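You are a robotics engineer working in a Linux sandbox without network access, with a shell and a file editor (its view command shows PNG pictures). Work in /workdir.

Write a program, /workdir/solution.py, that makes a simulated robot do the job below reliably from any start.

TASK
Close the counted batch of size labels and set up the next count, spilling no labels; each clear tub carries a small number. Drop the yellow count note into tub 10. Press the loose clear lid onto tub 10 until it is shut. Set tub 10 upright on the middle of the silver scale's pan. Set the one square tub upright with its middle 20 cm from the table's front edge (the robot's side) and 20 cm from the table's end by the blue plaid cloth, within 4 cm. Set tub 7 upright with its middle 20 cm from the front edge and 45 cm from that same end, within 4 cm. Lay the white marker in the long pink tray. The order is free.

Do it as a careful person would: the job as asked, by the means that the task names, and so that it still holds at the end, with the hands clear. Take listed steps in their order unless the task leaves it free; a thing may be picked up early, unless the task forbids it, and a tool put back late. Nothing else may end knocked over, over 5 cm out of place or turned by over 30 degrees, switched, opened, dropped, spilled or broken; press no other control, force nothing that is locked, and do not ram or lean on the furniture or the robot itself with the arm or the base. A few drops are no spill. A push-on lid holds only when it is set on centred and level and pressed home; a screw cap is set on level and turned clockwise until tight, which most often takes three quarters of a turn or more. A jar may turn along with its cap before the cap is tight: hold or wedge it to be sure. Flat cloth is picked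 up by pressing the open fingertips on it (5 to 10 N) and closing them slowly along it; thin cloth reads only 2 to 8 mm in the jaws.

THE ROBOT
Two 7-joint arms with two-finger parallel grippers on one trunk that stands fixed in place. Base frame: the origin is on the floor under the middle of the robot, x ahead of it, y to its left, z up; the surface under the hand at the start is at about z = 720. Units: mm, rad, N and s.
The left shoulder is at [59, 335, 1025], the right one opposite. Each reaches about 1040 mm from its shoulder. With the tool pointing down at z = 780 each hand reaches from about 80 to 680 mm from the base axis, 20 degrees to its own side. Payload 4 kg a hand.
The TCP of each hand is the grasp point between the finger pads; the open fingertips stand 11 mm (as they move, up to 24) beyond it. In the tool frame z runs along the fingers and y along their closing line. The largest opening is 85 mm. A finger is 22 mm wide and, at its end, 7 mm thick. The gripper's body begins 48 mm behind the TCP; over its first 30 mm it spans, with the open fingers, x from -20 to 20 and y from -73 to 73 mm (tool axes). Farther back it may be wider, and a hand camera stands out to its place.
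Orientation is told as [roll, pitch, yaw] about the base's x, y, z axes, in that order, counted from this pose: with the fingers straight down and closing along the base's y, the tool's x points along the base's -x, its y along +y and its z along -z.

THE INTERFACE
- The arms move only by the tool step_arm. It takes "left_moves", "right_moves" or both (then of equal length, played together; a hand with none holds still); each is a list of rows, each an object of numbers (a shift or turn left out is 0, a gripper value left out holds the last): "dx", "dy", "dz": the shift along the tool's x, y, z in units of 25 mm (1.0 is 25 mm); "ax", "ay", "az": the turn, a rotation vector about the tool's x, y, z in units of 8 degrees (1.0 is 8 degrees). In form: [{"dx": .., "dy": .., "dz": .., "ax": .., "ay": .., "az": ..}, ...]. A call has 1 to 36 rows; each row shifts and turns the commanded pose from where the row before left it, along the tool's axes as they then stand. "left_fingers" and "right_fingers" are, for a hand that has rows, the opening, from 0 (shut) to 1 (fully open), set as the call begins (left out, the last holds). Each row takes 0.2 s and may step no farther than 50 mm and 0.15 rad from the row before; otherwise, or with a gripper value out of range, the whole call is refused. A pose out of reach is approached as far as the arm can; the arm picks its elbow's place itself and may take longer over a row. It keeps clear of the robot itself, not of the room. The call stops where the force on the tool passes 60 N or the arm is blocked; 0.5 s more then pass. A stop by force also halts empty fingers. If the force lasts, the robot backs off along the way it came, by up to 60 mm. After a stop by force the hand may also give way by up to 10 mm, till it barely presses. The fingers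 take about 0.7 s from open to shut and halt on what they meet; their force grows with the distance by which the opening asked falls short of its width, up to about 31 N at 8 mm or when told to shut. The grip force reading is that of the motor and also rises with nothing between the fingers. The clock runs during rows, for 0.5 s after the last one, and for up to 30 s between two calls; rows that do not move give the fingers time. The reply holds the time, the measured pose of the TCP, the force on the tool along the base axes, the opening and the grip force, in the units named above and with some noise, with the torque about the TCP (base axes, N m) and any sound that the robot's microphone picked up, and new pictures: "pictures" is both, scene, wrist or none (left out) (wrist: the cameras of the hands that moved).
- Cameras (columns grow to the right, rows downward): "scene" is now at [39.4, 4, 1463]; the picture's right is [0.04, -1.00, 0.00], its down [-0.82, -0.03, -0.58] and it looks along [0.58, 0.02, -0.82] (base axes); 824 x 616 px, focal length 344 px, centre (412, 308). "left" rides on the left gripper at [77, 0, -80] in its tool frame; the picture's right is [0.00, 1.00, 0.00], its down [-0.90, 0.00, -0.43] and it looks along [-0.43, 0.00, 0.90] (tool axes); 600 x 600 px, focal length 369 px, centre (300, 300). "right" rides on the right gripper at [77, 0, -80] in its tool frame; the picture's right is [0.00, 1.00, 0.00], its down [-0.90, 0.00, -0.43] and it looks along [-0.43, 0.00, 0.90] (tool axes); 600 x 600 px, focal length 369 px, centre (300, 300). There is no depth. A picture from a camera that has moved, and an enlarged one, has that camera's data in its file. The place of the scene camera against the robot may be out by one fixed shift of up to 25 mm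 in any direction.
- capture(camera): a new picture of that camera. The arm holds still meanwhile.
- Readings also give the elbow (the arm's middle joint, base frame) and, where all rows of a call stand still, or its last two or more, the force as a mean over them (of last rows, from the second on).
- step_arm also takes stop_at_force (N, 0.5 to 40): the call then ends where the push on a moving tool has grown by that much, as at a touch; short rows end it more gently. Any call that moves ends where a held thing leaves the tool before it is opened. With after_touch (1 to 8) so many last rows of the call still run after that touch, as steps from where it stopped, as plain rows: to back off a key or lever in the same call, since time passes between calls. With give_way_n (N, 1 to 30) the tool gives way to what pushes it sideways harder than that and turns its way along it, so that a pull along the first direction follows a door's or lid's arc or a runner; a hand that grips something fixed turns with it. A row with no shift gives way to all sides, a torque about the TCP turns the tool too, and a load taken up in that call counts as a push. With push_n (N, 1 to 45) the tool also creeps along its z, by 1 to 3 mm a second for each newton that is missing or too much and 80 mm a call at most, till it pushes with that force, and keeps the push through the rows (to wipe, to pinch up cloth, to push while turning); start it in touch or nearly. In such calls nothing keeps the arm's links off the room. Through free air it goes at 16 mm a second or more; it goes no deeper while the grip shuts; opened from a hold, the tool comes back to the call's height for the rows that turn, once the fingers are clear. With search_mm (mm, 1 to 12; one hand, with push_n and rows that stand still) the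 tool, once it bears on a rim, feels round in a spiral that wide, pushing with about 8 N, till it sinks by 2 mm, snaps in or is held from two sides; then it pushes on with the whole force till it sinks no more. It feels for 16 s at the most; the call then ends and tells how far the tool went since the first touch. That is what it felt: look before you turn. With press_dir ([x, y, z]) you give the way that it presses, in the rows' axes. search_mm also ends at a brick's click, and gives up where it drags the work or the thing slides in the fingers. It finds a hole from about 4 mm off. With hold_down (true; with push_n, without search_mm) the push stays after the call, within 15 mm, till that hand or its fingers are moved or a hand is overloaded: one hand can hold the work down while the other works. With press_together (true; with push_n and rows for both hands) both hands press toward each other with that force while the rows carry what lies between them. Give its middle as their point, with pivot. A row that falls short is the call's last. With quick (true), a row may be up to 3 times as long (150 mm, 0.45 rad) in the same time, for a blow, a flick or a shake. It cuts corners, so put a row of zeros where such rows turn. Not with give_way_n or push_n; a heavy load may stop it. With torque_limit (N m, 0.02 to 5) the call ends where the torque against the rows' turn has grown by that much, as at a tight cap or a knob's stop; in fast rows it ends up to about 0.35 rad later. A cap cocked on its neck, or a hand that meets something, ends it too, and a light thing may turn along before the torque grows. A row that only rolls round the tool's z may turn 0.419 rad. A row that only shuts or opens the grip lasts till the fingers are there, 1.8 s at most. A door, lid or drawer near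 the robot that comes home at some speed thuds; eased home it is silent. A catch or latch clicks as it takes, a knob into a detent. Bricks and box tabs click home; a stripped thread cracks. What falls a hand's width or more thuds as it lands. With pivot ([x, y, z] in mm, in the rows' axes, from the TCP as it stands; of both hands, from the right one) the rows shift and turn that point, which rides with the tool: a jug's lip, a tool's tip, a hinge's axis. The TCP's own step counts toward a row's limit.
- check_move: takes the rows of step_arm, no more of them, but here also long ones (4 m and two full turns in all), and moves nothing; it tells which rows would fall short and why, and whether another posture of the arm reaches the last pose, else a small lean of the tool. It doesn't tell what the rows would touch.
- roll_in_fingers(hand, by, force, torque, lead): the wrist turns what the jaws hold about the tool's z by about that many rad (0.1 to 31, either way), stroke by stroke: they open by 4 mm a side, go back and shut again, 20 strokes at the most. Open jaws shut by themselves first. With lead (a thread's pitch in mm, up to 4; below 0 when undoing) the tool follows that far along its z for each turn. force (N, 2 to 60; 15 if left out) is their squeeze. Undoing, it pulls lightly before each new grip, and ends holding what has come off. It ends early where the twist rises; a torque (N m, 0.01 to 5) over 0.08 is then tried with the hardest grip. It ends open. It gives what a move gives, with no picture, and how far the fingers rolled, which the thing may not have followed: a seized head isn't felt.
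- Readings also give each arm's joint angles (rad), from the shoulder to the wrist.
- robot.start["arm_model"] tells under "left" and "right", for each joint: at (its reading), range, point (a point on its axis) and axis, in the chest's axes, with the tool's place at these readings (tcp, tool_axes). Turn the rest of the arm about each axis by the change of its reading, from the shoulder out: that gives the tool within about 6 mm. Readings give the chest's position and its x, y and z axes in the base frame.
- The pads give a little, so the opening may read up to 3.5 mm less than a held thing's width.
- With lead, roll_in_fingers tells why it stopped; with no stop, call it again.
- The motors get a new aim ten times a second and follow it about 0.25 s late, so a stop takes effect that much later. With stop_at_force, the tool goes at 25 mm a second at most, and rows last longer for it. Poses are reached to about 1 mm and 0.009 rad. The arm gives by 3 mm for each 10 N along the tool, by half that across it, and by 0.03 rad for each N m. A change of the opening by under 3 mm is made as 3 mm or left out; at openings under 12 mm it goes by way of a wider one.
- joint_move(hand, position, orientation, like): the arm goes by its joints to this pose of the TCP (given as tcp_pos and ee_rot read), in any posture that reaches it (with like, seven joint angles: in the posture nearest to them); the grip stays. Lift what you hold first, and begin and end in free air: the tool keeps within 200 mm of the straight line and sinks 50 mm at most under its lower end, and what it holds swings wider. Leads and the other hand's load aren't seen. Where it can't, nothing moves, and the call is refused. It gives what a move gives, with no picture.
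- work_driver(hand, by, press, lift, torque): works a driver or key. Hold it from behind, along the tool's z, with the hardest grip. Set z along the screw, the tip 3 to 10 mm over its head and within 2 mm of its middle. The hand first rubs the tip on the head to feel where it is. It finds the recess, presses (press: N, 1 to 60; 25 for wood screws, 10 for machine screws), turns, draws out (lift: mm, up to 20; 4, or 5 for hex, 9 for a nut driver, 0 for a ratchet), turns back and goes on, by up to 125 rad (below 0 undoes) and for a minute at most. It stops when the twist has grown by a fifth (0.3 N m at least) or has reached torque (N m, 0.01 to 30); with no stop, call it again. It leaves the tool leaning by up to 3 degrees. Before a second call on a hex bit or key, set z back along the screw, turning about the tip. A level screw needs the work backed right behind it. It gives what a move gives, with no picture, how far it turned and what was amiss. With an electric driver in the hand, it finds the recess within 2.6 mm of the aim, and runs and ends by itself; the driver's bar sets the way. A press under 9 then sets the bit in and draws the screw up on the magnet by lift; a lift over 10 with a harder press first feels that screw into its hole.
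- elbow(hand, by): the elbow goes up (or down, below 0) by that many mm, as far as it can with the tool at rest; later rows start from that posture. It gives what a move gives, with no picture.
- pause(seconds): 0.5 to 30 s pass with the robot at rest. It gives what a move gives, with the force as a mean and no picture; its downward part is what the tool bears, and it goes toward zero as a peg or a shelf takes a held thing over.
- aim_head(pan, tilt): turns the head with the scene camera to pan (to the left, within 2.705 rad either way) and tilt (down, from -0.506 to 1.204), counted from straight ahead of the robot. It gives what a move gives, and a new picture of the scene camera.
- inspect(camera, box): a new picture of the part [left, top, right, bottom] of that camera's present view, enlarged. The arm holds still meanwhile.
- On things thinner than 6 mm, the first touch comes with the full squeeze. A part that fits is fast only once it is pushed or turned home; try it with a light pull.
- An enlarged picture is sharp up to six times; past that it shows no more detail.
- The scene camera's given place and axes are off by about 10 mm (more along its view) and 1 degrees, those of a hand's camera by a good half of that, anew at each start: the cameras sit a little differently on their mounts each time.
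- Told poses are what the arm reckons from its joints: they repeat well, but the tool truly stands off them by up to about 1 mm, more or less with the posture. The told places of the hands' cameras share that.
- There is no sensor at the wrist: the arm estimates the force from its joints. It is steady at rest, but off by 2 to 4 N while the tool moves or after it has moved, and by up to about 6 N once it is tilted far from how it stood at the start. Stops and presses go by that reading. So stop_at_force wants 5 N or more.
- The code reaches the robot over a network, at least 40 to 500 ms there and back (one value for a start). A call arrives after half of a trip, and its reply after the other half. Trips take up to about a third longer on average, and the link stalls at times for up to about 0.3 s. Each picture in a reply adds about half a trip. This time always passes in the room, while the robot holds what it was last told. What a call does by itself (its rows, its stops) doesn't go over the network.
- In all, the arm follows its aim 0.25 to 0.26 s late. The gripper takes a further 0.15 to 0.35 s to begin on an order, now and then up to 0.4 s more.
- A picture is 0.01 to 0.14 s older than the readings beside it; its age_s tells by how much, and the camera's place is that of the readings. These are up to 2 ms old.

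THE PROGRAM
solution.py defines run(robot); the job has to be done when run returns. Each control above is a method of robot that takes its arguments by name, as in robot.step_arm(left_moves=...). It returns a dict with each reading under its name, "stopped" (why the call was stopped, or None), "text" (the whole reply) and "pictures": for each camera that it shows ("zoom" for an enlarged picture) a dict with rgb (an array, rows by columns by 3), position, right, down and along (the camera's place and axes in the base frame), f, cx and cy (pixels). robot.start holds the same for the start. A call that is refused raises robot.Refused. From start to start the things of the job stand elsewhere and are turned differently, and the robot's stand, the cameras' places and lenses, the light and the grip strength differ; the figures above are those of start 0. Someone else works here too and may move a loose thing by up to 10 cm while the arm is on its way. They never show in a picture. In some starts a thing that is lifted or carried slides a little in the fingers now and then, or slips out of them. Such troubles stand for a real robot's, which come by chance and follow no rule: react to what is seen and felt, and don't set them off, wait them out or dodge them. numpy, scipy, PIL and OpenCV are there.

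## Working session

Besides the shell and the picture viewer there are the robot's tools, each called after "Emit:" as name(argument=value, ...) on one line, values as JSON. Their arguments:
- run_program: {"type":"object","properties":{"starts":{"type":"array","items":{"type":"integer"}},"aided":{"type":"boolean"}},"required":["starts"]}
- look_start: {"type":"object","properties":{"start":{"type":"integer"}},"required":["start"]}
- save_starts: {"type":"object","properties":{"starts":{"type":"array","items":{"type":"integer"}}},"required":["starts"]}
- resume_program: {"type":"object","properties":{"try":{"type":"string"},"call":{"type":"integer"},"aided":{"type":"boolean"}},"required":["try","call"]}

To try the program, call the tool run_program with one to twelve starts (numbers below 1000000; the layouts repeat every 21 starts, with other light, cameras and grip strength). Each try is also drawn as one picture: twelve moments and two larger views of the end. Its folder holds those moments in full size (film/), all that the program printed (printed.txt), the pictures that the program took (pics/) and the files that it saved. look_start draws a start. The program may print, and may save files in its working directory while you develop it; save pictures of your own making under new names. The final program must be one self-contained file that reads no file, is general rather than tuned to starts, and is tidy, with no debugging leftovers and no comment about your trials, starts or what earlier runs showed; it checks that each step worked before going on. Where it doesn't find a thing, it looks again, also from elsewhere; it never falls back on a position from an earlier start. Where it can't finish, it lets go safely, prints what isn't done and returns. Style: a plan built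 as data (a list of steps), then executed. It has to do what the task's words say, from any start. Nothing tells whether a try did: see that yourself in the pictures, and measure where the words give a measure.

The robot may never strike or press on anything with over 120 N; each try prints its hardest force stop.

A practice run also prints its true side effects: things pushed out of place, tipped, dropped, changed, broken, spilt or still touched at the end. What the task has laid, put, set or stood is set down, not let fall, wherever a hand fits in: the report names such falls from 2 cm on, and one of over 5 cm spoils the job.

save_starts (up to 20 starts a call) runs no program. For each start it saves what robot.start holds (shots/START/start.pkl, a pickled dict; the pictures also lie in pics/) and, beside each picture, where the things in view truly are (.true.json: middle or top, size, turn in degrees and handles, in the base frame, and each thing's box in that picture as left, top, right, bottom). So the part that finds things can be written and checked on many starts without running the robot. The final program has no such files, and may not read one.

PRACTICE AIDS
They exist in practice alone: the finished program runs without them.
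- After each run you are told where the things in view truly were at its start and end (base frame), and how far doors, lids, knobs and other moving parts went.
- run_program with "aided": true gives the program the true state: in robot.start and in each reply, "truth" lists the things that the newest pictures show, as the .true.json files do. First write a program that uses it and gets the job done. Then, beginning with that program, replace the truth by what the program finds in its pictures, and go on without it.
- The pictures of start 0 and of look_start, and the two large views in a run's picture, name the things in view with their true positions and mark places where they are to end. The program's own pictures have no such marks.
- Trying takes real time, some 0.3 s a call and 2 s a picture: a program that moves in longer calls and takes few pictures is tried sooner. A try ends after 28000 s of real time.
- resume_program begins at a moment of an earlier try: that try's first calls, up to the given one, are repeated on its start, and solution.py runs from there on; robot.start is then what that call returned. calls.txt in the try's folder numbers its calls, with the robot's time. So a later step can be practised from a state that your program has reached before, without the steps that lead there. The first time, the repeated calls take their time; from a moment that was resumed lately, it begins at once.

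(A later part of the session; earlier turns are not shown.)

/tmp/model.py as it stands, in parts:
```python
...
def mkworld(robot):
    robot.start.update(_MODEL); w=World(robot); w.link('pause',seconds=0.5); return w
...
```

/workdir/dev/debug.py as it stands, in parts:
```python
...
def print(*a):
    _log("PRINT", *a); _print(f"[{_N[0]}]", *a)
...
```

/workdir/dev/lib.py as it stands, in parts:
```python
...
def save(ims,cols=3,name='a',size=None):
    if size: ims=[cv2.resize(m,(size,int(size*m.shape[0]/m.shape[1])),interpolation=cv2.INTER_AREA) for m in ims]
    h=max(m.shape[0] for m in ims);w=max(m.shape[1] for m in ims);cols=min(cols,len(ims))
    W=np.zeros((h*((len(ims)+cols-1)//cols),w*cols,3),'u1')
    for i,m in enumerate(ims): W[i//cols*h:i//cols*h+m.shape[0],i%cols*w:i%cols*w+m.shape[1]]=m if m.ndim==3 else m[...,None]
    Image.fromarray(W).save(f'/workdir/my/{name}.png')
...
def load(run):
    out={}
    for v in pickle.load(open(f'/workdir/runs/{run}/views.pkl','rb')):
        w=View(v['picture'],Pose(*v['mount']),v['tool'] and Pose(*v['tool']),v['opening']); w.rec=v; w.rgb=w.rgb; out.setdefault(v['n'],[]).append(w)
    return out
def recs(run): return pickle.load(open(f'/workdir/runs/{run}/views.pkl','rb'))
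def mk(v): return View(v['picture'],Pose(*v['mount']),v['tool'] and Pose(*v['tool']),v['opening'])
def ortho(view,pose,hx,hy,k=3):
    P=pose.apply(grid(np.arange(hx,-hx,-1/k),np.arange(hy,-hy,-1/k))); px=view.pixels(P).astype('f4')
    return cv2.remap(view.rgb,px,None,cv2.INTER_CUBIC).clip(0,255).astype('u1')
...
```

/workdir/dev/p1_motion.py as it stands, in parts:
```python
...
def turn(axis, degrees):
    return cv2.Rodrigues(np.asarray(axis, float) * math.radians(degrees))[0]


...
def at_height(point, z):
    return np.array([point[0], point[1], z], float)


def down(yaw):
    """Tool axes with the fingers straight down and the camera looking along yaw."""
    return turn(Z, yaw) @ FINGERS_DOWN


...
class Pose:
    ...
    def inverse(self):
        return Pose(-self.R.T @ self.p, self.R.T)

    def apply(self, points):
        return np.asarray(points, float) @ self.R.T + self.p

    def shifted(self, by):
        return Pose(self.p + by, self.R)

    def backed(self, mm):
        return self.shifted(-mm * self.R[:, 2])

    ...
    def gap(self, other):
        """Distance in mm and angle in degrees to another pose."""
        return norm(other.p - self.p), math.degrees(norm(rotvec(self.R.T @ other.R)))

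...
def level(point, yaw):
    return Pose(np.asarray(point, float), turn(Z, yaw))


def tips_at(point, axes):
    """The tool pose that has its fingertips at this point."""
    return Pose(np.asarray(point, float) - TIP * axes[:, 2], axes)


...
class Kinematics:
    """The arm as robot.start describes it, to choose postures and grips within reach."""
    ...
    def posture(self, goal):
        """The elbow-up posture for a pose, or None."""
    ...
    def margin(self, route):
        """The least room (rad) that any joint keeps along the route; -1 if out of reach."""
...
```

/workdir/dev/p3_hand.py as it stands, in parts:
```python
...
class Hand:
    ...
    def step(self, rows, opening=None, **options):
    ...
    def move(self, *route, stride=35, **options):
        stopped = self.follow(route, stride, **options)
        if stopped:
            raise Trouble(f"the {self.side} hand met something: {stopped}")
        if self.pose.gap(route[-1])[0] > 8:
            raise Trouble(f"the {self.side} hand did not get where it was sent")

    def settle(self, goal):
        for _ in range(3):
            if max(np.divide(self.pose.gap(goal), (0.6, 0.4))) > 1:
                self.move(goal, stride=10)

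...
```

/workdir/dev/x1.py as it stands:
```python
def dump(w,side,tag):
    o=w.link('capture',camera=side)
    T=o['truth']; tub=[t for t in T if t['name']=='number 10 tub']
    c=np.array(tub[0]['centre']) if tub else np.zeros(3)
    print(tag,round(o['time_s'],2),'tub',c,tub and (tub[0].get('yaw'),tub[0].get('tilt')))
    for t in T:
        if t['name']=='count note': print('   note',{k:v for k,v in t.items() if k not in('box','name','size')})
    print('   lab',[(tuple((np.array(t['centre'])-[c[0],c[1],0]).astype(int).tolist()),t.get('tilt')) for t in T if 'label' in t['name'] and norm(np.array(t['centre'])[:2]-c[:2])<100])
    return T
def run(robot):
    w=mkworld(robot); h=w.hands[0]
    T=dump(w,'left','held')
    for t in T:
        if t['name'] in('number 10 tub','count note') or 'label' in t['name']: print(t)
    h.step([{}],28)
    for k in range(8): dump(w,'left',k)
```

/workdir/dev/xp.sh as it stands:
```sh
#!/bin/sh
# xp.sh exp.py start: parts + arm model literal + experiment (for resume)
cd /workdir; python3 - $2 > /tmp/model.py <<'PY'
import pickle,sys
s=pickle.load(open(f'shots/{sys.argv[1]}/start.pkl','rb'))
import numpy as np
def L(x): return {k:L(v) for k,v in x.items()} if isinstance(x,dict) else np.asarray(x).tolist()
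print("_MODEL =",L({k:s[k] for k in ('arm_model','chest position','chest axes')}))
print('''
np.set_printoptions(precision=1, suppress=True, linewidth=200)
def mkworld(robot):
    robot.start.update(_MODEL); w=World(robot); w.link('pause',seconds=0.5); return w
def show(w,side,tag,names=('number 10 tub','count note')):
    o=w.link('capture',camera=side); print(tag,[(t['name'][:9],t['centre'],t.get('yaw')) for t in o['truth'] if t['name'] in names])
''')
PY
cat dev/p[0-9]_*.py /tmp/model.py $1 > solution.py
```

Emit:
resume_program(try="021_start4", call=137, aided=true)

```text
start 4: the program crashed; ended at 307 s after 2 calls; force stops 0; side effects: count note is still touched; picture: runs/022_start4/film.png
truly, at the start (base frame, mm): count note middle [540.0, 210.0, 721.0], its own corners [[511.0, 223.0, 722.0], [526.0, 182.0, 722.0], [569.0, 197.0, 720.0], [554.0, 238.0, 720.0]], 100% lying open; number 10 tub middle [564.0, 5.0, 749.0], turned 91.0 degrees; kitchen scale pan top [488.0, -350.0, 738.0], turned -90.0 degrees; marker pen middle [734.0, -42.0, 727.0], turned -37.0 degrees; pen tray top [625.0, -285.0, 724.0], turned -90.0 degrees; number 7 tub middle [828.0, -134.0, 742.0], turned -101.0 degrees; square number 8 tub middle [750.0, 156.0, 756.0], turned -90.0 degrees; tub lid middle [500.0, -170.0, 723.0], turned -90.0 degrees; kitchen scale middle [470.0, -350.0, 729.0], turned -90.0 degrees; kitchen scale tare button middle [384.0, -405.0, 739.0], slid to -0.0 (shut 0.0, open 2.0); long pink tray middle [625.0, -285.0, 725.0], turned -90.0 degrees; xxxl size label middle [692.0, 132.0, 728.0], its own corners [[698.0, 144.0, 730.0], [686.0, 143.0, 725.0], [685.0, 120.0, 726.0], [698.0, 120.0, 733.0]], 100% lying open; count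 slip middle [626.0, -103.0, 724.0], its own corners [[615.0, -95.0, 725.0], [620.0, -116.0, 725.0], [638.0, -112.0, 725.0], [633.0, -90.0, 725.0]], 100% lying open; xxxl size label middle [698.0, 124.0, 729.0], its own corners [[694.0, 137.0, 727.0], [707.0, 135.0, 731.0], [703.0, 111.0, 731.0], [690.0, 113.0, 728.0]], 100% lying open; xxxl size label middle [700.0, 164.0, 729.0], its own corners [[709.0, 174.0, 730.0], [695.0, 177.0, 729.0], [691.0, 153.0, 728.0], [704.0, 151.0, 730.0]], 100% lying open; xxl size label middle [701.0, 148.0, 727.0], its own corners [[703.0, 134.0, 726.0], [690.0, 140.0, 725.0], [699.0, 162.0, 728.0], [712.0, 156.0, 728.0]], 100% lying open
truly, at the end (base frame, mm): count note middle [563.0, 6.0, 762.0], its own corners [[541.0, 5.0, 785.0], [540.0, 4.0, 741.0], [586.0, 6.0, 739.0], [587.0, 6.0, 783.0]], 11% lying open; number 10 tub middle [564.0, 5.0, 749.0], turned 91.0 degrees; kitchen scale pan top [488.0, -350.0, 738.0], turned -90.0 degrees; marker pen middle [734.0, -42.0, 727.0], turned -37.0 degrees; pen tray top [625.0, -285.0, 724.0], turned -90.0 degrees; number 7 tub middle [828.0, -134.0, 742.0], turned -101.0 degrees; square number 8 tub middle [750.0, 156.0, 756.0], turned -90.0 degrees; count slip middle [626.0, -103.0, 724.0], its own corners [[615.0, -95.0, 725.0], [620.0, -116.0, 725.0], [638.0, -112.0, 725.0], [633.0, -90.0, 725.0]], 100% lying open; tape tag middle [683.0, -90.0, 721.0], turned -72.0 degrees; xxxl size label middle [692.0, 132.0, 728.0], its own corners [[698.0, 144.0, 730.0], [686.0, 143.0, 725.0], [685.0, 120.0, 726.0], [698.0, 120.0, 733.0]], 100% lying open; tub lid middle [500.0, -170.0, 723.0], turned -90.0 degrees; xxxl size label middle [757.0, 107.0, 732.0], its own corners [[762.0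, 120.0, 735.0], [771.0, 109.0, 733.0], [752.0, 95.0, 730.0], [743.0, 106.0, 731.0]], 100% lying open; xxxl size label middle [705.0, 186.0, 730.0], its own corners [[709.0, 172.0, 731.0], [718.0, 182.0, 733.0], [702.0, 199.0, 728.0], [692.0, 189.0, 728.0]], 100% lying open; xxxl size label middle [755.0, 146.0, 730.0], its own corners [[747.0, 135.0, 729.0], [742.0, 148.0, 728.0], [764.0, 157.0, 731.0], [769.0, 144.0, 733.0]], 100% lying open; xxxl size label middle [758.0, 171.0, 730.0], its own corners [[752.0, 183.0, 730.0], [745.0, 172.0, 727.0], [765.0, 159.0, 731.0], [772.0, 171.0, 732.0]], 100% lying open; xxxl size label middle [751.0, 202.0, 732.0], its own corners [[764.0, 208.0, 732.0], [753.0, 216.0, 730.0], [739.0, 196.0, 731.0], [750.0, 188.0, 733.0]], 100% lying open
truly, parts that move: kitchen scale tare button slides from 0 (shut) to 2 (open) mm: -0 at the start, -0 to -0 on the way, -0 at the end
Traceback (most recent call last):
  File "solution.py", line 1440, in run
    T=dump(w,'left','held')
  File "solution.py", line 1433, in dump
    print(tag,round(o['time_s'],2),'tub',c,tub and (tub[0].get('yaw'),tub[0].get('tilt')))
                    ~^^^^^^^^^^
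KeyError: 'time_s'
```

```bash
cd /workdir; sed -i "s/round(o\['time_s'\],2)/w.link.readings['time_s']/" dev/x1.py; dev/xp.sh dev/x1.py 4
```

```text
(no output)
```

Emit:
resume_program(try="021_start4", call=137, aided=true)

```text
start 4: the program ran to its end; ended at 310 s after 11 calls; force stops 0; side effects: tub stock is still touched; picture: runs/023_start4/film.png
truly, at the start (base frame, mm): count note middle [540.0, 210.0, 721.0], its own corners [[511.0, 223.0, 722.0], [526.0, 182.0, 722.0], [569.0, 197.0, 720.0], [554.0, 238.0, 720.0]], 100% lying open; number 10 tub middle [564.0, 5.0, 749.0], turned 91.0 degrees; kitchen scale pan top [488.0, -350.0, 738.0], turned -90.0 degrees; marker pen middle [734.0, -42.0, 727.0], turned -37.0 degrees; pen tray top [625.0, -285.0, 724.0], turned -90.0 degrees; number 7 tub middle [828.0, -134.0, 742.0], turned -101.0 degrees; square number 8 tub middle [750.0, 156.0, 756.0], turned -90.0 degrees; tub lid middle [500.0, -170.0, 723.0], turned -90.0 degrees; kitchen scale middle [470.0, -350.0, 729.0], turned -90.0 degrees; kitchen scale tare button middle [384.0, -405.0, 739.0], slid to -0.0 (shut 0.0, open 2.0); long pink tray middle [625.0, -285.0, 725.0], turned -90.0 degrees; xxxl size label middle [692.0, 132.0, 728.0], its own corners [[698.0, 144.0, 730.0], [686.0, 143.0, 725.0], [685.0, 120.0, 726.0], [698.0, 120.0, 733.0]], 100% lying open; count slip middle [626.0, -103.0, 724.0], its own corners [[615.0, -95.0, 725.0], [620.0, -116.0, 725.0], [638.0, -112.0, 725.0], [633.0, -90.0, 725.0]], 100% lying open; xxxl size label middle [698.0, 124.0, 729.0], its own corners [[694.0, 137.0, 727.0], [707.0, 135.0, 731.0], [703.0, 111.0, 731.0], [690.0, 113.0, 728.0]], 100% lying open;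 xxxl size label middle [700.0, 164.0, 729.0], its own corners [[709.0, 174.0, 730.0], [695.0, 177.0, 729.0], [691.0, 153.0, 728.0], [704.0, 151.0, 730.0]], 100% lying open; xxl size label middle [701.0, 148.0, 727.0], its own corners [[703.0, 134.0, 726.0], [690.0, 140.0, 725.0], [699.0, 162.0, 728.0], [712.0, 156.0, 728.0]], 100% lying open
truly, at the end (base frame, mm): count note middle [541.0, -39.0, 732.0], its own corners [[516.0, -22.0, 740.0], [521.0, -63.0, 727.0], [566.0, -57.0, 724.0], [561.0, -15.0, 738.0]], 100% lying open; number 10 tub middle [557.0, -22.0, 749.0], turned 97.0 degrees; kitchen scale pan top [488.0, -350.0, 738.0], turned -90.0 degrees; marker pen middle [734.0, -42.0, 727.0], turned -37.0 degrees; pen tray top [625.0, -285.0, 724.0], turned -90.0 degrees; number 7 tub middle [828.0, -134.0, 742.0], turned -101.0 degrees; square number 8 tub middle [750.0, 156.0, 756.0], turned -90.0 degrees; count slip middle [626.0, -103.0, 724.0], its own corners [[615.0, -95.0, 725.0], [620.0, -116.0, 725.0], [638.0, -112.0, 725.0], [633.0, -90.0, 725.0]], 100% lying open; tape tag middle [683.0, -90.0, 721.0], turned -72.0 degrees; xxxl size label middle [692.0, 132.0, 728.0], its own corners [[698.0, 144.0, 730.0], [686.0, 143.0, 725.0], [685.0, 120.0, 726.0], [698.0, 120.0, 733.0]], 100% lying open; tub lid middle [500.0, -170.0, 723.0], turned -90.0 degrees; xxxl size label middle [757.0, 107.0, 732.0], its own corners [[762.0, 120.0, 735.0], [771.0, 109.0, 733.0], [752.0, 95.0, 730.0], [743.0, 106.0, 731.0]], 100% lying open; xxxl size label middle [705.0, 186.0, 730.0], its own corners [[709.0, 172.0, 731.0], [718.0, 182.0, 733.0], [702.0, 199.0, 728.0], [692.0, 189.0, 728.0]], 100% lying open; xxxl size label middle [755.0, 146.0, 730.0], its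 own corners [[747.0, 135.0, 729.0], [742.0, 148.0, 728.0], [764.0, 157.0, 731.0], [769.0, 144.0, 733.0]], 100% lying open; xxxl size label middle [758.0, 171.0, 730.0], its own corners [[752.0, 183.0, 730.0], [745.0, 172.0, 727.0], [765.0, 159.0, 731.0], [772.0, 171.0, 732.0]], 100% lying open; xxxl size label middle [751.0, 202.0, 732.0], its own corners [[764.0, 208.0, 732.0], [753.0, 216.0, 730.0], [739.0, 196.0, 731.0], [750.0, 188.0, 733.0]], 100% lying open
truly, parts that move: kitchen scale tare button slides from 0 (shut) to 2 (open) mm: -0 at the start, -0 to -0 on the way, -0 at the end
5.0, 725.0]], 'top_z': 747.0, 'own_corners': [[538.0, 31.0, 747.0], [531.0, -7.0, 725.0], [576.0, -15.0, 725.0], [583.0, 23.0, 747.0]], 'lies_open': 0.99}
   lab []
1 308.0 tub [564.   5. 749.] (91.0, 0)
   note {'centre': [556.0, 7.0, 734.0], 'corners': [[582.0, 23.0, 743.0], [537.0, 30.0, 744.0], [530.0, -10.0, 727.0], [576.0, -16.0, 724.0]], 'top_z': 744.0, 'own_corners': [[537.0, 30.0, 744.0], [530.0, -10.0, 727.0], [576.0, -16.0, 724.0], [582.0, 23.0, 743.0]], 'lies_open': 1.0}
   lab []
2 308.0 tub [564.   5. 749.] (91.0, 0)
   note {'centre': [554.0, 4.0, 734.0], 'corners': [[580.0, 21.0, 743.0], [534.0, 27.0, 744.0], [529.0, -13.0, 726.0], [574.0, -19.0, 725.0]], 'top_z': 744.0, 'own_corners': [[534.0, 27.0, 744.0], [529.0, -13.0, 726.0], [574.0, -19.0, 725.0], [580.0, 21.0, 743.0]], 'lies_open': 1.0}
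   lab []
3 308.0 tub [564.   4. 749.] (92.0, 0)
   note {'centre': [550.0, -2.0, 733.0], 'corners': [[577.0, 15.0, 739.0], [531.0, 22.0, 743.0], [524.0, -19.0, 728.0], [569.0, -26.0, 724.0]], 'top_z': 743.0, 'own_corners': [[531.0, 22.0, 743.0], [524.0, -19.0, 728.0], [569.0, -26.0, 724.0], [577.0, 15.0, 739.0]], 'lies_open': 1.0}
   lab []
4 308.0 tub [563.   2. 749.] (92.0, 0)
   note {'centre': [550.0, -3.0, 733.0], 'corners': [[576.0, 14.0, 739.0], [531.0, 20.0, 743.0], [523.0, -21.0, 728.0], [569.0, -27.0, 724.0]], 'top_z': 743.0, 'own_corners': [[531.0, 20.0, 743.0], [523.0, -21.0, 728.0], [569.0, -27.0, 724.0], [576.0, 14.0, 739.0]], 'lies_open': 1.0}
   lab []
5 308.0 tub [563.   2. 749.] (92.0, 0)
   note {'centre': [549.0, -4.0, 733.0], 'corners': [[575.0, 14.0, 739.0], [530.0, 19.0, 744.0], [523.0, -22.0, 729.0], [568.0, -27.0, 724.0]], 'top_z': 744.0, 'own_corners': [[530.0, 19.0, 744.0], [523.0, -22.0, 729.0], [568.0, -27.0, 724.0], [575.0, 14.0, 739.0]], 'lies_open': 1.0}
   lab []
6 308.0 tub [563.   1. 749.] (92.0, 0)
   note {'centre': [548.0, -7.0, 733.0], 'corners': [[573.0, 11.0, 739.0], [528.0, 15.0, 743.0], [523.0, -26.0, 729.0], [568.0, -30.0, 724.0]], 'top_z': 743.0, 'own_corners': [[528.0, 15.0, 743.0], [523.0, -26.0, 729.0], [568.0, -30.0, 724.0], [573.0, 11.0, 739.0]], 'lies_open': 1.0}
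   lab []
7 308.0 tub [559. -10. 749.] (95.0, 0)
   note {'centre': [545.0, -20.0, 733.0], 'corners': [[569.0, -1.0, 738.0], [524.0, 2.0, 743.0], [520.0, -40.0, 729.0], [566.0, -42.0, 724.0]], 'top_z': 743.0, 'own_corners': [[524.0, 2.0, 743.0], [520.0, -40.0, 729.0], [566.0, -42.0, 724.0], [569.0, -1.0, 738.0]], 'lies_open': 1.0}
   lab []
```

```bash
cd /workdir; head -c 2500 runs/023_start4/printed.txt; python3 - <<'E'
import json,glob,collections
c=collections.Counter()
for f in glob.glob('shots/*/pics/*.true.json')+glob.glob('shots/*/*.true.json'):
    d=json.load(open(f)); d=d if isinstance(d,list) else d.get('things',d)
    for t in d: c[t['name']]+=1
print(c)
exec(open('dev/lib.py').read())
R=recs('021_start4'); 
for v in R:
    if 143<v['n']<180: print(v['n'],[ (k,t['centre']) for k,t in v['truth'].items() if t['centre'][2]<100][:6])
E
```

```text
held 306.6 tub [564.   5. 749.] (91.0, 0)
   note {'centre': [563.0, 6.0, 762.0], 'corners': [[587.0, 6.0, 783.0], [587.0, 6.0, 783.0], [540.0, 4.0, 741.0], [540.0, 4.0, 741.0]], 'top_z': 785.0, 'own_corners': [[541.0, 5.0, 785.0], [540.0, 4.0, 741.0], [586.0, 6.0, 739.0], [587.0, 6.0, 783.0]], 'lies_open': 0.11}
   lab []
{'name': 'count note', 'centre': [563.0, 6.0, 762.0], 'corners': [[587.0, 6.0, 783.0], [587.0, 6.0, 783.0], [540.0, 4.0, 741.0], [540.0, 4.0, 741.0]], 'top_z': 785.0, 'own_corners': [[541.0, 5.0, 785.0], [540.0, 4.0, 741.0], [586.0, 6.0, 739.0], [587.0, 6.0, 783.0]], 'lies_open': 0.11}
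{'name': 'number 10 tub', 'centre': [564.0, 5.0, 749.0], 'size': [107.0, 159.0, 58.0], 'yaw': 91.0, 'tilt': 0, 'foot_top_z': [720.0, 778.0]}
{'name': 'xxxl size label', 'centre': [692.0, 132.0, 728.0], 'corners': [[698.0, 120.0, 733.0], [698.0, 144.0, 730.0], [686.0, 143.0, 725.0], [685.0, 120.0, 726.0]], 'top_z': 733.0, 'own_corners': [[698.0, 144.0, 730.0], [686.0, 143.0, 725.0], [685.0, 120.0, 726.0], [698.0, 120.0, 733.0]], 'lies_open': 1.0}
{'name': 'xxxl size label', 'centre': [757.0, 107.0, 732.0], 'corners': [[771.0, 109.0, 733.0], [762.0, 120.0, 735.0], [743.0, 106.0, 731.0], [752.0, 95.0, 730.0]], 'top_z': 735.0, 'own_corners': [[762.0, 120.0, 735.0], [771.0, 109.0, 733.0], [752.0, 95.0, 730.0], [743.0, 106.0, 731.0]], 'lies_open': 1.0}
{'name': 'xxxl size label', 'centre': [705.0, 186.0, 730.0], 'corners': [[718.0, 182.0, 733.0], [702.0, 199.0, 728.0], [692.0, 189.0, 728.0], [709.0, 172.0, 731.0]], 'top_z': 733.0, 'own_corners': [[709.0, 172.0, 731.0], [718.0, 182.0, 733.0], [702.0, 199.0, 728.0], [692.0, 189.0, 728.0]], 'lies_open': 1.0}
{'name': 'xxxl size label', 'centre': [755.0, 146.0, 730.0], 'corners': [[769.0, 144.0, 733.0], [764.0, 157.0, 731.0], [742.0, 148.0, 728.0], [747.0, 135.0, 729.0]], 'top_z': 733.0, 'own_corners': [[747.0, 135.0, 729.0], [742.0, 148.0, 728.0], [764.0, 157.0, 731.0], [769.0, 144.0, 733.0]], 'lies_open': 1.0}
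{'name': 'xxxl size label', 'centre': [758.0, 171.0, 730.0], 'corners': [[772.0, 171.0, 732.0], [752.0, 183.0, 730.0], [745.0, 172.0, 727.0], [765.0, 159.0, 731.0]], 'top_z': 732.0, 'own_corners': [[752.0, 183.0, 730.0], [745.0, 172.0, 727.0], [765.0, 159.0, 731.0], [772.0, 171.0, 732.0]], 'lies_open': 1.0}
{'name': 'xxxl size label', 'centre': [751.0, 202.0, 732.0], 'corners': [[764.0, 208.0, 732.0], [753.0, 216.0, 730.0], [739.0, 196.0, 731.0], [750.0, 188.0, 733.0]], 'top_z': 733.0, 'own_corners': [[764.0Counter({'xxxl size label': 558, 'count note': 120, 'number 10 tub': 120, 'kitchen scale pan': 120, 'marker pen': 120, 'pen tray': 120, 'number 7 tub': 120, 'square number 8 tub': 120, 'tub lid': 99, 'kitchen scale': 90, 'long pink tray': 72, 'kitchen scale tare button': 72, 'count slip': 51, 'xxl size label': 39, 'tape tag': 24, 'filled mailing bag': 21, 'work table': 15, 'eraser': 9, 'stray blank label': 9})Traceback (most recent call last):
  File "<stdin>", line 10, in <module>
KeyError: 'centre'
```

```bash
cd /workdir; ls runs/023_start4/pics runs/021_start4/film; python3 - <<'E'
from PIL import Image
import glob
fs=sorted(glob.glob('runs/023_start4/pics/*left.png'))
ims=[Image.open(f).crop((120,120,480,480)).resize((420,420),Image.LANCZOS) for f in fs[-9:]]
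W=Image.new('RGB',(1260,1260))
for i,m in enumerate(ims): W.paste(m,(i%3*420,i//3*420))
W.save('my/a.png')
E
```

```text
runs/021_start4/film:
00_0s.png
01_23s.png
02_50s.png
03_94s.png
04_125s.png
05_160s.png
06_219s.png
07_279s.png
08_355s.png
09_420s.png
10_528s.png
11_648s.png

runs/023_start4/pics:
169_left.json
169_left.png
171_left.json
171_left.png
172_left.json
172_left.png
173_left.json
173_left.png
174_left.json
174_left.png
175_left.json
175_left.png
176_left.json
176_left.png
177_left.json
177_left.png
178_left.json
178_left.png
```

View /workdir/my/a.png

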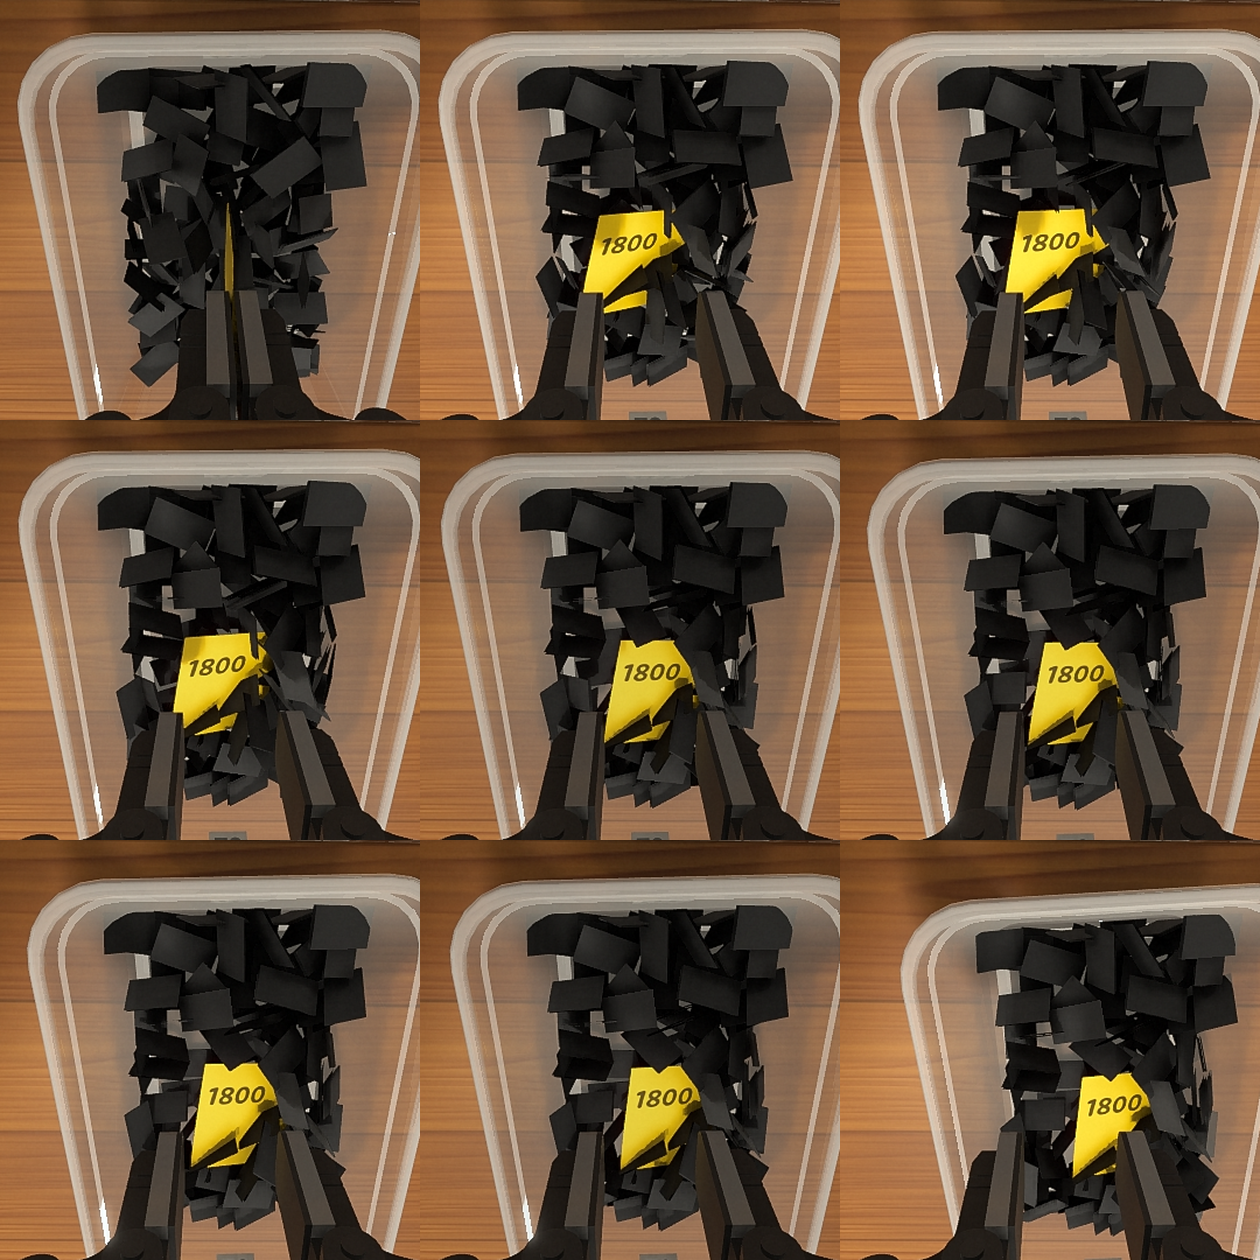

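```bash
cd /workdir; python3 - <<'E'
exec(open('dev/lib.py').read())
ims=[]
for run in ['021_start4','021_start0','021_start17','015_start8']:
    R=recs(run); k=0
    L=[]
    for v in R:
        f=[f for f in v['fits'] if f[0]=='tub 10' and f[3][0]>0.9 and f[3][1]>0.9 and f[1][0]<750]
        if f and v['opening']>50: L.append((v,f[-1]))
    print(run,[v['n'] for v,f in L])
    for v,f in L[:2]:
        P=Pose(f[1],f[2]); P=level(at_height(P.p,728),P.yaw)
        im=ortho(mk(v),P,85,60,3).astype('f4'); im=(255*(im/255)**0.55).astype('u1'); ims.append(im)
save(ims,4)
E
```

```text
021_start4 [88]
021_start0 [30, 73, 80]
021_start17 [30, 73]
015_start8 [30, 79, 81, 104, 131, 133, 213]
```

View /workdir/my/a.png

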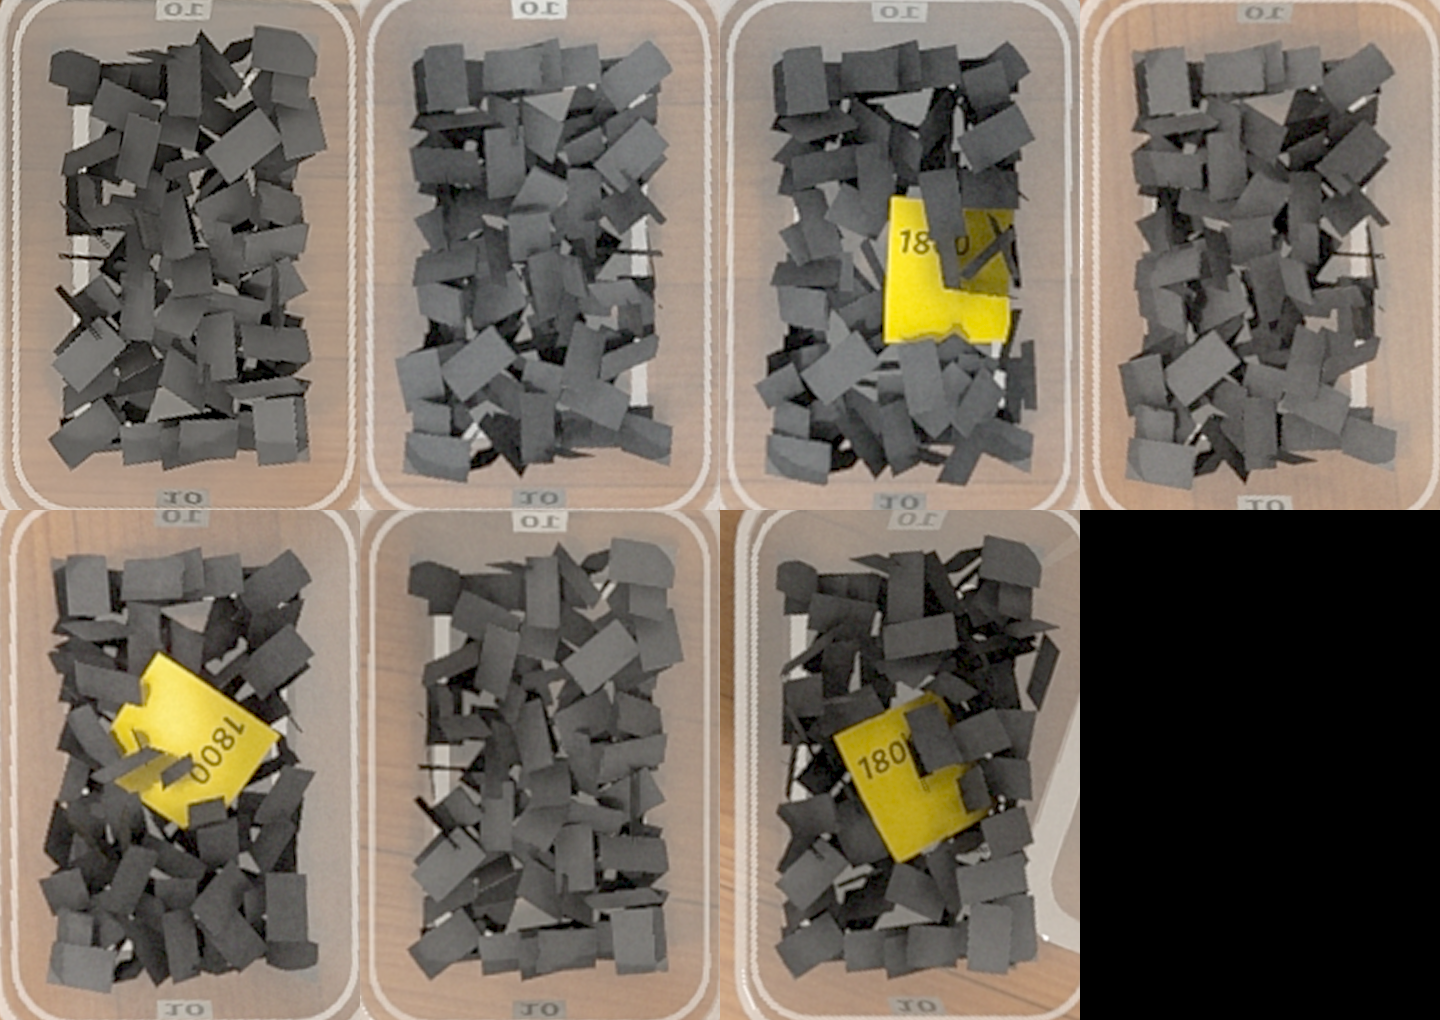

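```bash
cd /workdir; cat > dev/xdrop.py <<'E'
def truth_of(w,name):
    return next((t for t in w.link.readings['truth'] if t['name']==name),None)
def tubpose(w):
    t=truth_of(w,'number 10 tub'); return level((*t['centre'][:2],776.5),t['yaw']-90)
def state(w,tag,t0,end):
    w.link('capture',camera='left'); tub=tubpose(w); n=truth_of(w,'count note')
    c=(tub@end).inverse().apply(n['own_corners'])+[0,0,56.5] if n else None
    print(tag,'tub',(tub.p-t0.p)[:2],round(tub.yaw-t0.yaw),'note',None if c is None else c.round().astype(int).tolist())
def trial(robot,which,lean,xt,zt,opening=14):
    w=mkworld(robot); h=w.hands[0]; w.link('capture',camera='left'); t0=tubpose(w)
    end=level((0,0,0),180*which); E=t0@end
    opts=[E@tips_at((xt,0,zt),turn(Y,lean)@down(f)) for f in (90,-90)]
    g=min(opts,key=lambda p:p.gap(h.pose)[1] if h.arm.margin([h.pose,p.backed(60)])>0 else 999)
    h.move(g.backed(60),stride=25); h.move(g,stride=10); h.settle(g)
    state(w,'held',t0,end); h.step([{}],opening); state(w,'open',t0,end); h.step([{}]); state(w,'open',t0,end)
    h.move(g.shifted(70*Z),stride=15); state(w,'up',t0,end)
    for s in (3,15): w.link('pause',seconds=s); state(w,s,t0,end)
E
cat > dev/xd.sh <<'E'
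#!/bin/sh
cd /workdir; s=$1; shift; (cat dev/xdrop.py; echo "def run(robot): trial(robot,$*)") > /tmp/x.py; dev/xp.sh /tmp/x.py $s
E
chmod +x dev/xd.sh; dev/xd.sh 4 "0,15,70,3"
```

```text
(no output)
```

Emit:
resume_program(try="021_start4", call=136, aided=true)

```text
start 4: the program crashed; ended at 306 s after 3 calls; force stops 0; side effects: count note is still touched; picture: runs/024_start4/film.png
truly, at the start (base frame, mm): count note middle [540.0, 210.0, 721.0], its own corners [[511.0, 223.0, 722.0], [526.0, 182.0, 722.0], [569.0, 197.0, 720.0], [554.0, 238.0, 720.0]], 100% lying open; number 10 tub middle [564.0, 5.0, 749.0], turned 91.0 degrees; kitchen scale pan top [488.0, -350.0, 738.0], turned -90.0 degrees; marker pen middle [734.0, -42.0, 727.0], turned -37.0 degrees; pen tray top [625.0, -285.0, 724.0], turned -90.0 degrees; number 7 tub middle [828.0, -134.0, 742.0], turned -101.0 degrees; square number 8 tub middle [750.0, 156.0, 756.0], turned -90.0 degrees; tub lid middle [500.0, -170.0, 723.0], turned -90.0 degrees; kitchen scale middle [470.0, -350.0, 729.0], turned -90.0 degrees; kitchen scale tare button middle [384.0, -405.0, 739.0], slid to -0.0 (shut 0.0, open 2.0); long pink tray middle [625.0, -285.0, 725.0], turned -90.0 degrees; xxxl size label middle [692.0, 132.0, 728.0], its own corners [[698.0, 144.0, 730.0], [686.0, 143.0, 725.0], [685.0, 120.0, 726.0], [698.0, 120.0, 733.0]], 100% lying open; count slip middle [626.0, -103.0, 724.0], its own corners [[615.0, -95.0, 725.0], [620.0, -116.0, 725.0], [638.0, -112.0, 725.0], [633.0, -90.0, 725.0]], 100% lying open; xxxl size label middle [698.0, 124.0, 729.0], its own corners [[694.0, 137.0, 727.0], [707.0, 135.0, 731.0], [703.0, 111.0, 731.0], [690.0, 113.0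, 728.0]], 100% lying open; xxxl size label middle [700.0, 164.0, 729.0], its own corners [[709.0, 174.0, 730.0], [695.0, 177.0, 729.0], [691.0, 153.0, 728.0], [704.0, 151.0, 730.0]], 100% lying open; xxl size label middle [701.0, 148.0, 727.0], its own corners [[703.0, 134.0, 726.0], [690.0, 140.0, 725.0], [699.0, 162.0, 728.0], [712.0, 156.0, 728.0]], 100% lying open
truly, at the end (base frame, mm): count note middle [632.0, 3.0, 826.0], its own corners [[631.0, 26.0, 849.0], [621.0, 25.0, 807.0], [633.0, -19.0, 804.0], [643.0, -19.0, 846.0]], 33% lying open; number 10 tub middle [564.0, 5.0, 749.0], turned 91.0 degrees; kitchen scale pan top [488.0, -350.0, 738.0], turned -90.0 degrees; marker pen middle [734.0, -42.0, 727.0], turned -37.0 degrees; pen tray top [625.0, -285.0, 724.0], turned -90.0 degrees; number 7 tub middle [828.0, -134.0, 742.0], turned -101.0 degrees; square number 8 tub middle [750.0, 156.0, 756.0], turned -90.0 degrees; tape tag middle [683.0, -90.0, 721.0], turned -72.0 degrees; count slip middle [626.0, -103.0, 724.0], its own corners [[615.0, -95.0, 725.0], [620.0, -116.0, 725.0], [638.0, -112.0, 725.0], [633.0, -90.0, 725.0]], 100% lying open; xxxl size label middle [706.0, 115.0, 727.0], its own corners [[715.0, 125.0, 728.0], [702.0, 128.0, 726.0], [697.0, 105.0, 726.0], [710.0, 102.0, 727.0]], 100% lying open; xxxl size label middle [698.0, 124.0, 729.0], its own corners [[694.0, 137.0, 727.0], [707.0, 135.0, 731.0], [703.0, 111.0, 731.0], [690.0, 113.0, 728.0]], 100% lying open; xxxl size label middle [692.0, 132.0, 728.0], its own corners [[698.0, 144.0, 730.0], [686.0, 143.0, 725.0], [685.0, 120.0, 726.0], [698.0, 120.0, 733.0]], 100% lying open; xxxl size label middle [757.0, 107.0, 732.0], its own corners [[762.0, 120.0, 735.0], [771.0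, 109.0, 733.0], [752.0, 95.0, 730.0], [743.0, 106.0, 731.0]], 100% lying open; xxl size label middle [701.0, 148.0, 727.0], its own corners [[703.0, 134.0, 726.0], [690.0, 140.0, 725.0], [699.0, 162.0, 728.0], [712.0, 156.0, 728.0]], 100% lying open; xxxl size label middle [709.0, 149.0, 729.0], its own corners [[711.0, 135.0, 729.0], [699.0, 140.0, 729.0], [707.0, 163.0, 729.0], [720.0, 157.0, 729.0]], 100% lying open; xxxl size label middle [707.0, 158.0, 731.0], its own corners [[699.0, 147.0, 732.0], [693.0, 159.0, 732.0], [715.0, 169.0, 730.0], [721.0, 156.0, 730.0]], 100% lying open
truly, parts that move: kitchen scale tare button slides from 0 (shut) to 2 (open) mm: -0 at the start, -0 to -0 on the way, -0 at the end
Traceback (most recent call last):
  File "solution.py", line 1446, in run
    def run(robot): trial(robot,0,15,70,3)
                    ~~~~~^^^^^^^^^^^^^^^^^
  File "solution.py", line 1442, in trial
    h.move(g.backed(60),stride=25); h.move(g,stride=10); h.settle(g)
    ~~~~~~^^^^^^^^^^^^^^^^^^^^^^^^
  File "solution.py", line 659, in move
    raise Trouble(f"the {self.side} hand did not get where it was sent")
<run_path>.Trouble: the left hand did not get where it was sent
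```

```bash
cd /workdir; python3 - <<'E'
import pickle
s=pickle.load(open('shots/4/start.pkl','rb')); print(s['arm_model']['left']['range'])
exec(open('dev/lib.py').read())
K=Kinematics(s,'left')
t0=level((564,5,776.5),1)
here=Pose(np.array([563.6,4.7,877]),down(-178)); print(K.posture(here))
for which in (0,1):
  for f in (90,-90):
    g=t0@level((0,0,0),180*which)@tips_at((70,0,3),turn(Y,15)@down(f)); print(which,f,g.gap(here),K.margin([here,g.backed(60),g]),K.posture(g.backed(60)))
E
cat runs/024_start4/calls.txt | tail -5
```

```text
[[-3.05433, 3.05433], [-2.19911, 2.19911], [-3.05433, 3.05433], [0.03491, 2.53073], [-3.05433, 3.05433], [-2.04204, 2.04204], [-3.05433, 3.05433]]
[ 0.27  0.93 -0.69  1.13  0.56  1.26 -0.95]
0 90 (106.59396732260265, 91.95944810745961) -1.0 None
0 -90 (106.59396732260265, 89.9932401627001) -1.0 None
1 90 (106.01241369558555, 89.99324016270008) 0.2897818125792999 [ 0.35  0.71 -0.67  1.7   0.86  0.87 -3.04]
1 -90 (106.01241369558555, 91.95944810745961) 0.7764072986515403 [ 0.35  0.71 -0.67  1.7   0.86  0.87  0.1 ]
135 300.6 s capture
136 301.6 s step_arm
137 302.8 s pause
138 302.9 s capture
139 306.4 s step_arm
```

```bash
cd /workdir; sed -i 's/    end=level((0,0,0),180\*which); E=t0@end/    ends=sorted([level((0,0,0),180*k) for k in (0,1)],key=lambda e:norm((t0@e).apply([70,0,0])-h.shoulder)); end=ends[which]; E=t0@end/; s/if h.arm.margin(\[h.pose,p.backed(60)\])>0 else 999/-100*min(0.5,h.arm.margin([h.pose,p.backed(60)]))/' dev/xdrop.py; dev/xd.sh 4 "0,15,70,3"
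```

```text
(no output)
```

Emit:
resume_program(try="021_start4", call=136, aided=true)

```text
start 4: the program ran to its end; ended at 335 s after 17 calls; force stops 0; side effects: count note on the floor; spilled 9 ml or g; something was spilt; picture: runs/025_start4/film.png
truly, at the start (base frame, mm): count note middle [540.0, 210.0, 721.0], its own corners [[511.0, 223.0, 722.0], [526.0, 182.0, 722.0], [569.0, 197.0, 720.0], [554.0, 238.0, 720.0]], 100% lying open; number 10 tub middle [564.0, 5.0, 749.0], turned 91.0 degrees; kitchen scale pan top [488.0, -350.0, 738.0], turned -90.0 degrees; marker pen middle [734.0, -42.0, 727.0], turned -37.0 degrees; pen tray top [625.0, -285.0, 724.0], turned -90.0 degrees; number 7 tub middle [828.0, -134.0, 742.0], turned -101.0 degrees; square number 8 tub middle [750.0, 156.0, 756.0], turned -90.0 degrees; tub lid middle [500.0, -170.0, 723.0], turned -90.0 degrees; kitchen scale middle [470.0, -350.0, 729.0], turned -90.0 degrees; kitchen scale tare button middle [384.0, -405.0, 739.0], slid to -0.0 (shut 0.0, open 2.0); long pink tray middle [625.0, -285.0, 725.0], turned -90.0 degrees; xxxl size label middle [692.0, 132.0, 728.0], its own corners [[698.0, 144.0, 730.0], [686.0, 143.0, 725.0], [685.0, 120.0, 726.0], [698.0, 120.0, 733.0]], 100% lying open; count slip middle [626.0, -103.0, 724.0], its own corners [[615.0, -95.0, 725.0], [620.0, -116.0, 725.0], [638.0, -112.0, 725.0], [633.0, -90.0, 725.0]], 100% lying open; xxxl size label middle [698.0, 124.0, 729.0], its own corners [[694.0, 137.0, 727.0], [707.0, 135.0, 731.0], [703.0, 111.0, 731.0], [690.0, 113.0, 728.0]], 100% lying open; xxxl size label middle [700.0, 164.0, 729.0], its own corners [[709.0, 174.0, 730.0], [695.0, 177.0, 729.0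], [691.0, 153.0, 728.0], [704.0, 151.0, 730.0]], 100% lying open; xxl size label middle [701.0, 148.0, 727.0], its own corners [[703.0, 134.0, 726.0], [690.0, 140.0, 725.0], [699.0, 162.0, 728.0], [712.0, 156.0, 728.0]], 100% lying open
truly, at the end (base frame, mm): count note middle [333.0, -242.0, 1.0], its own corners [[303.0, -233.0, 3.0], [323.0, -272.0, 3.0], [364.0, -252.0, 0.0], [344.0, -212.0, 0.0]], 100% lying open; number 10 tub middle [101.0, -326.0, 29.0], turned 172.0 degrees; kitchen scale pan top [488.0, -350.0, 738.0], turned -90.0 degrees; marker pen middle [734.0, -42.0, 727.0], turned -37.0 degrees; pen tray top [625.0, -285.0, 724.0], turned -90.0 degrees; number 7 tub middle [828.0, -134.0, 742.0], turned -101.0 degrees; square number 8 tub middle [750.0, 156.0, 756.0], turned -90.0 degrees; count slip middle [626.0, -103.0, 724.0], its own corners [[615.0, -95.0, 725.0], [620.0, -116.0, 725.0], [638.0, -112.0, 725.0], [633.0, -90.0, 725.0]], 100% lying open; tub lid middle [500.0, -170.0, 723.0], turned -90.0 degrees; tape tag middle [683.0, -90.0, 721.0], turned -72.0 degrees; xxxl size label middle [692.0, 132.0, 728.0], its own corners [[698.0, 144.0, 730.0], [686.0, 143.0, 725.0], [685.0, 120.0, 726.0], [698.0, 120.0, 733.0]], 100% lying open; xxxl size label middle [698.0, 124.0, 729.0], its own corners [[694.0, 137.0, 727.0], [707.0, 135.0, 731.0], [703.0, 111.0, 731.0], [690.0, 113.0, 728.0]], 100% lying open; xxxl size label middle [699.0, 126.0, 728.0], its own corners [[709.0, 117.0, 730.0], [712.0, 131.0, 730.0], [690.0, 135.0, 725.0], [687.0, 122.0, 725.0]], 100% lying open; xxxl size label middle [706.0, 115.0, 727.0], its own corners [[715.0, 125.0, 728.0], [702.0, 128.0, 726.0], [697.0, 105.0, 726.0], [710.0, 102.0, 727.0]], 100%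 lying open; xxxl size label middle [719.0, 107.0, 730.0], its own corners [[730.0, 116.0, 730.0], [732.0, 103.0, 730.0], [709.0, 98.0, 729.0], [706.0, 112.0, 731.0]], 100% lying open; xxxl size label middle [720.0, 111.0, 729.0], its own corners [[733.0, 106.0, 728.0], [731.0, 120.0, 730.0], [708.0, 116.0, 731.0], [709.0, 103.0, 728.0]], 100% lying open
truly, parts that move: kitchen scale tare button slides from 0 (shut) to 2 (open) mm: -0 at the start, -0 to -0 on the way, -0 at the end
held tub [0. 0.] 1 note [[73, -23, 68], [62, -24, 25], [62, 22, 24], [73, 23, 66]]
open tub [-4. -1.] 1 note [[72, -25, 47], [62, -24, 4], [63, 22, 4], [73, 21, 47]]
open tub [-4. -1.] 1 note [[72, -25, 47], [62, -24, 4], [63, 22, 4], [73, 21, 47]]
up tub [-278. -111.] -2 note None
3 tub [-463. -331.] 81 note None
15 tub [-463. -331.] 81 note None
```

```bash
cd /workdir; tail -16 runs/025_start4/calls.txt; python3 - <<'E'
from PIL import Image
import glob
fs=sorted(glob.glob('runs/025_start4/pics/*left.png'))
ims=[Image.open(f).resize((500,500),Image.LANCZOS) for f in fs[-6:-2]]
W=Image.new('RGB',(1000,1000))
for i,m in enumerate(ims): W.paste(m,(i%2*500,i//2*500))
W.save('my/a.png')
E
```

```text
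138 302.9 s capture
139 306.6 s step_arm
140 308.7 s step_arm
141 310.3 s step_arm
142 311.1 s step_arm
143 311.2 s capture
144 312.5 s step_arm
145 312.7 s capture
146 313.6 s step_arm
147 313.7 s capture
148 315.4 s step_arm
149 315.6 s capture
150 319.3 s pause
151 319.4 s capture
152 335.2 s pause
153 335.3 s capture
```

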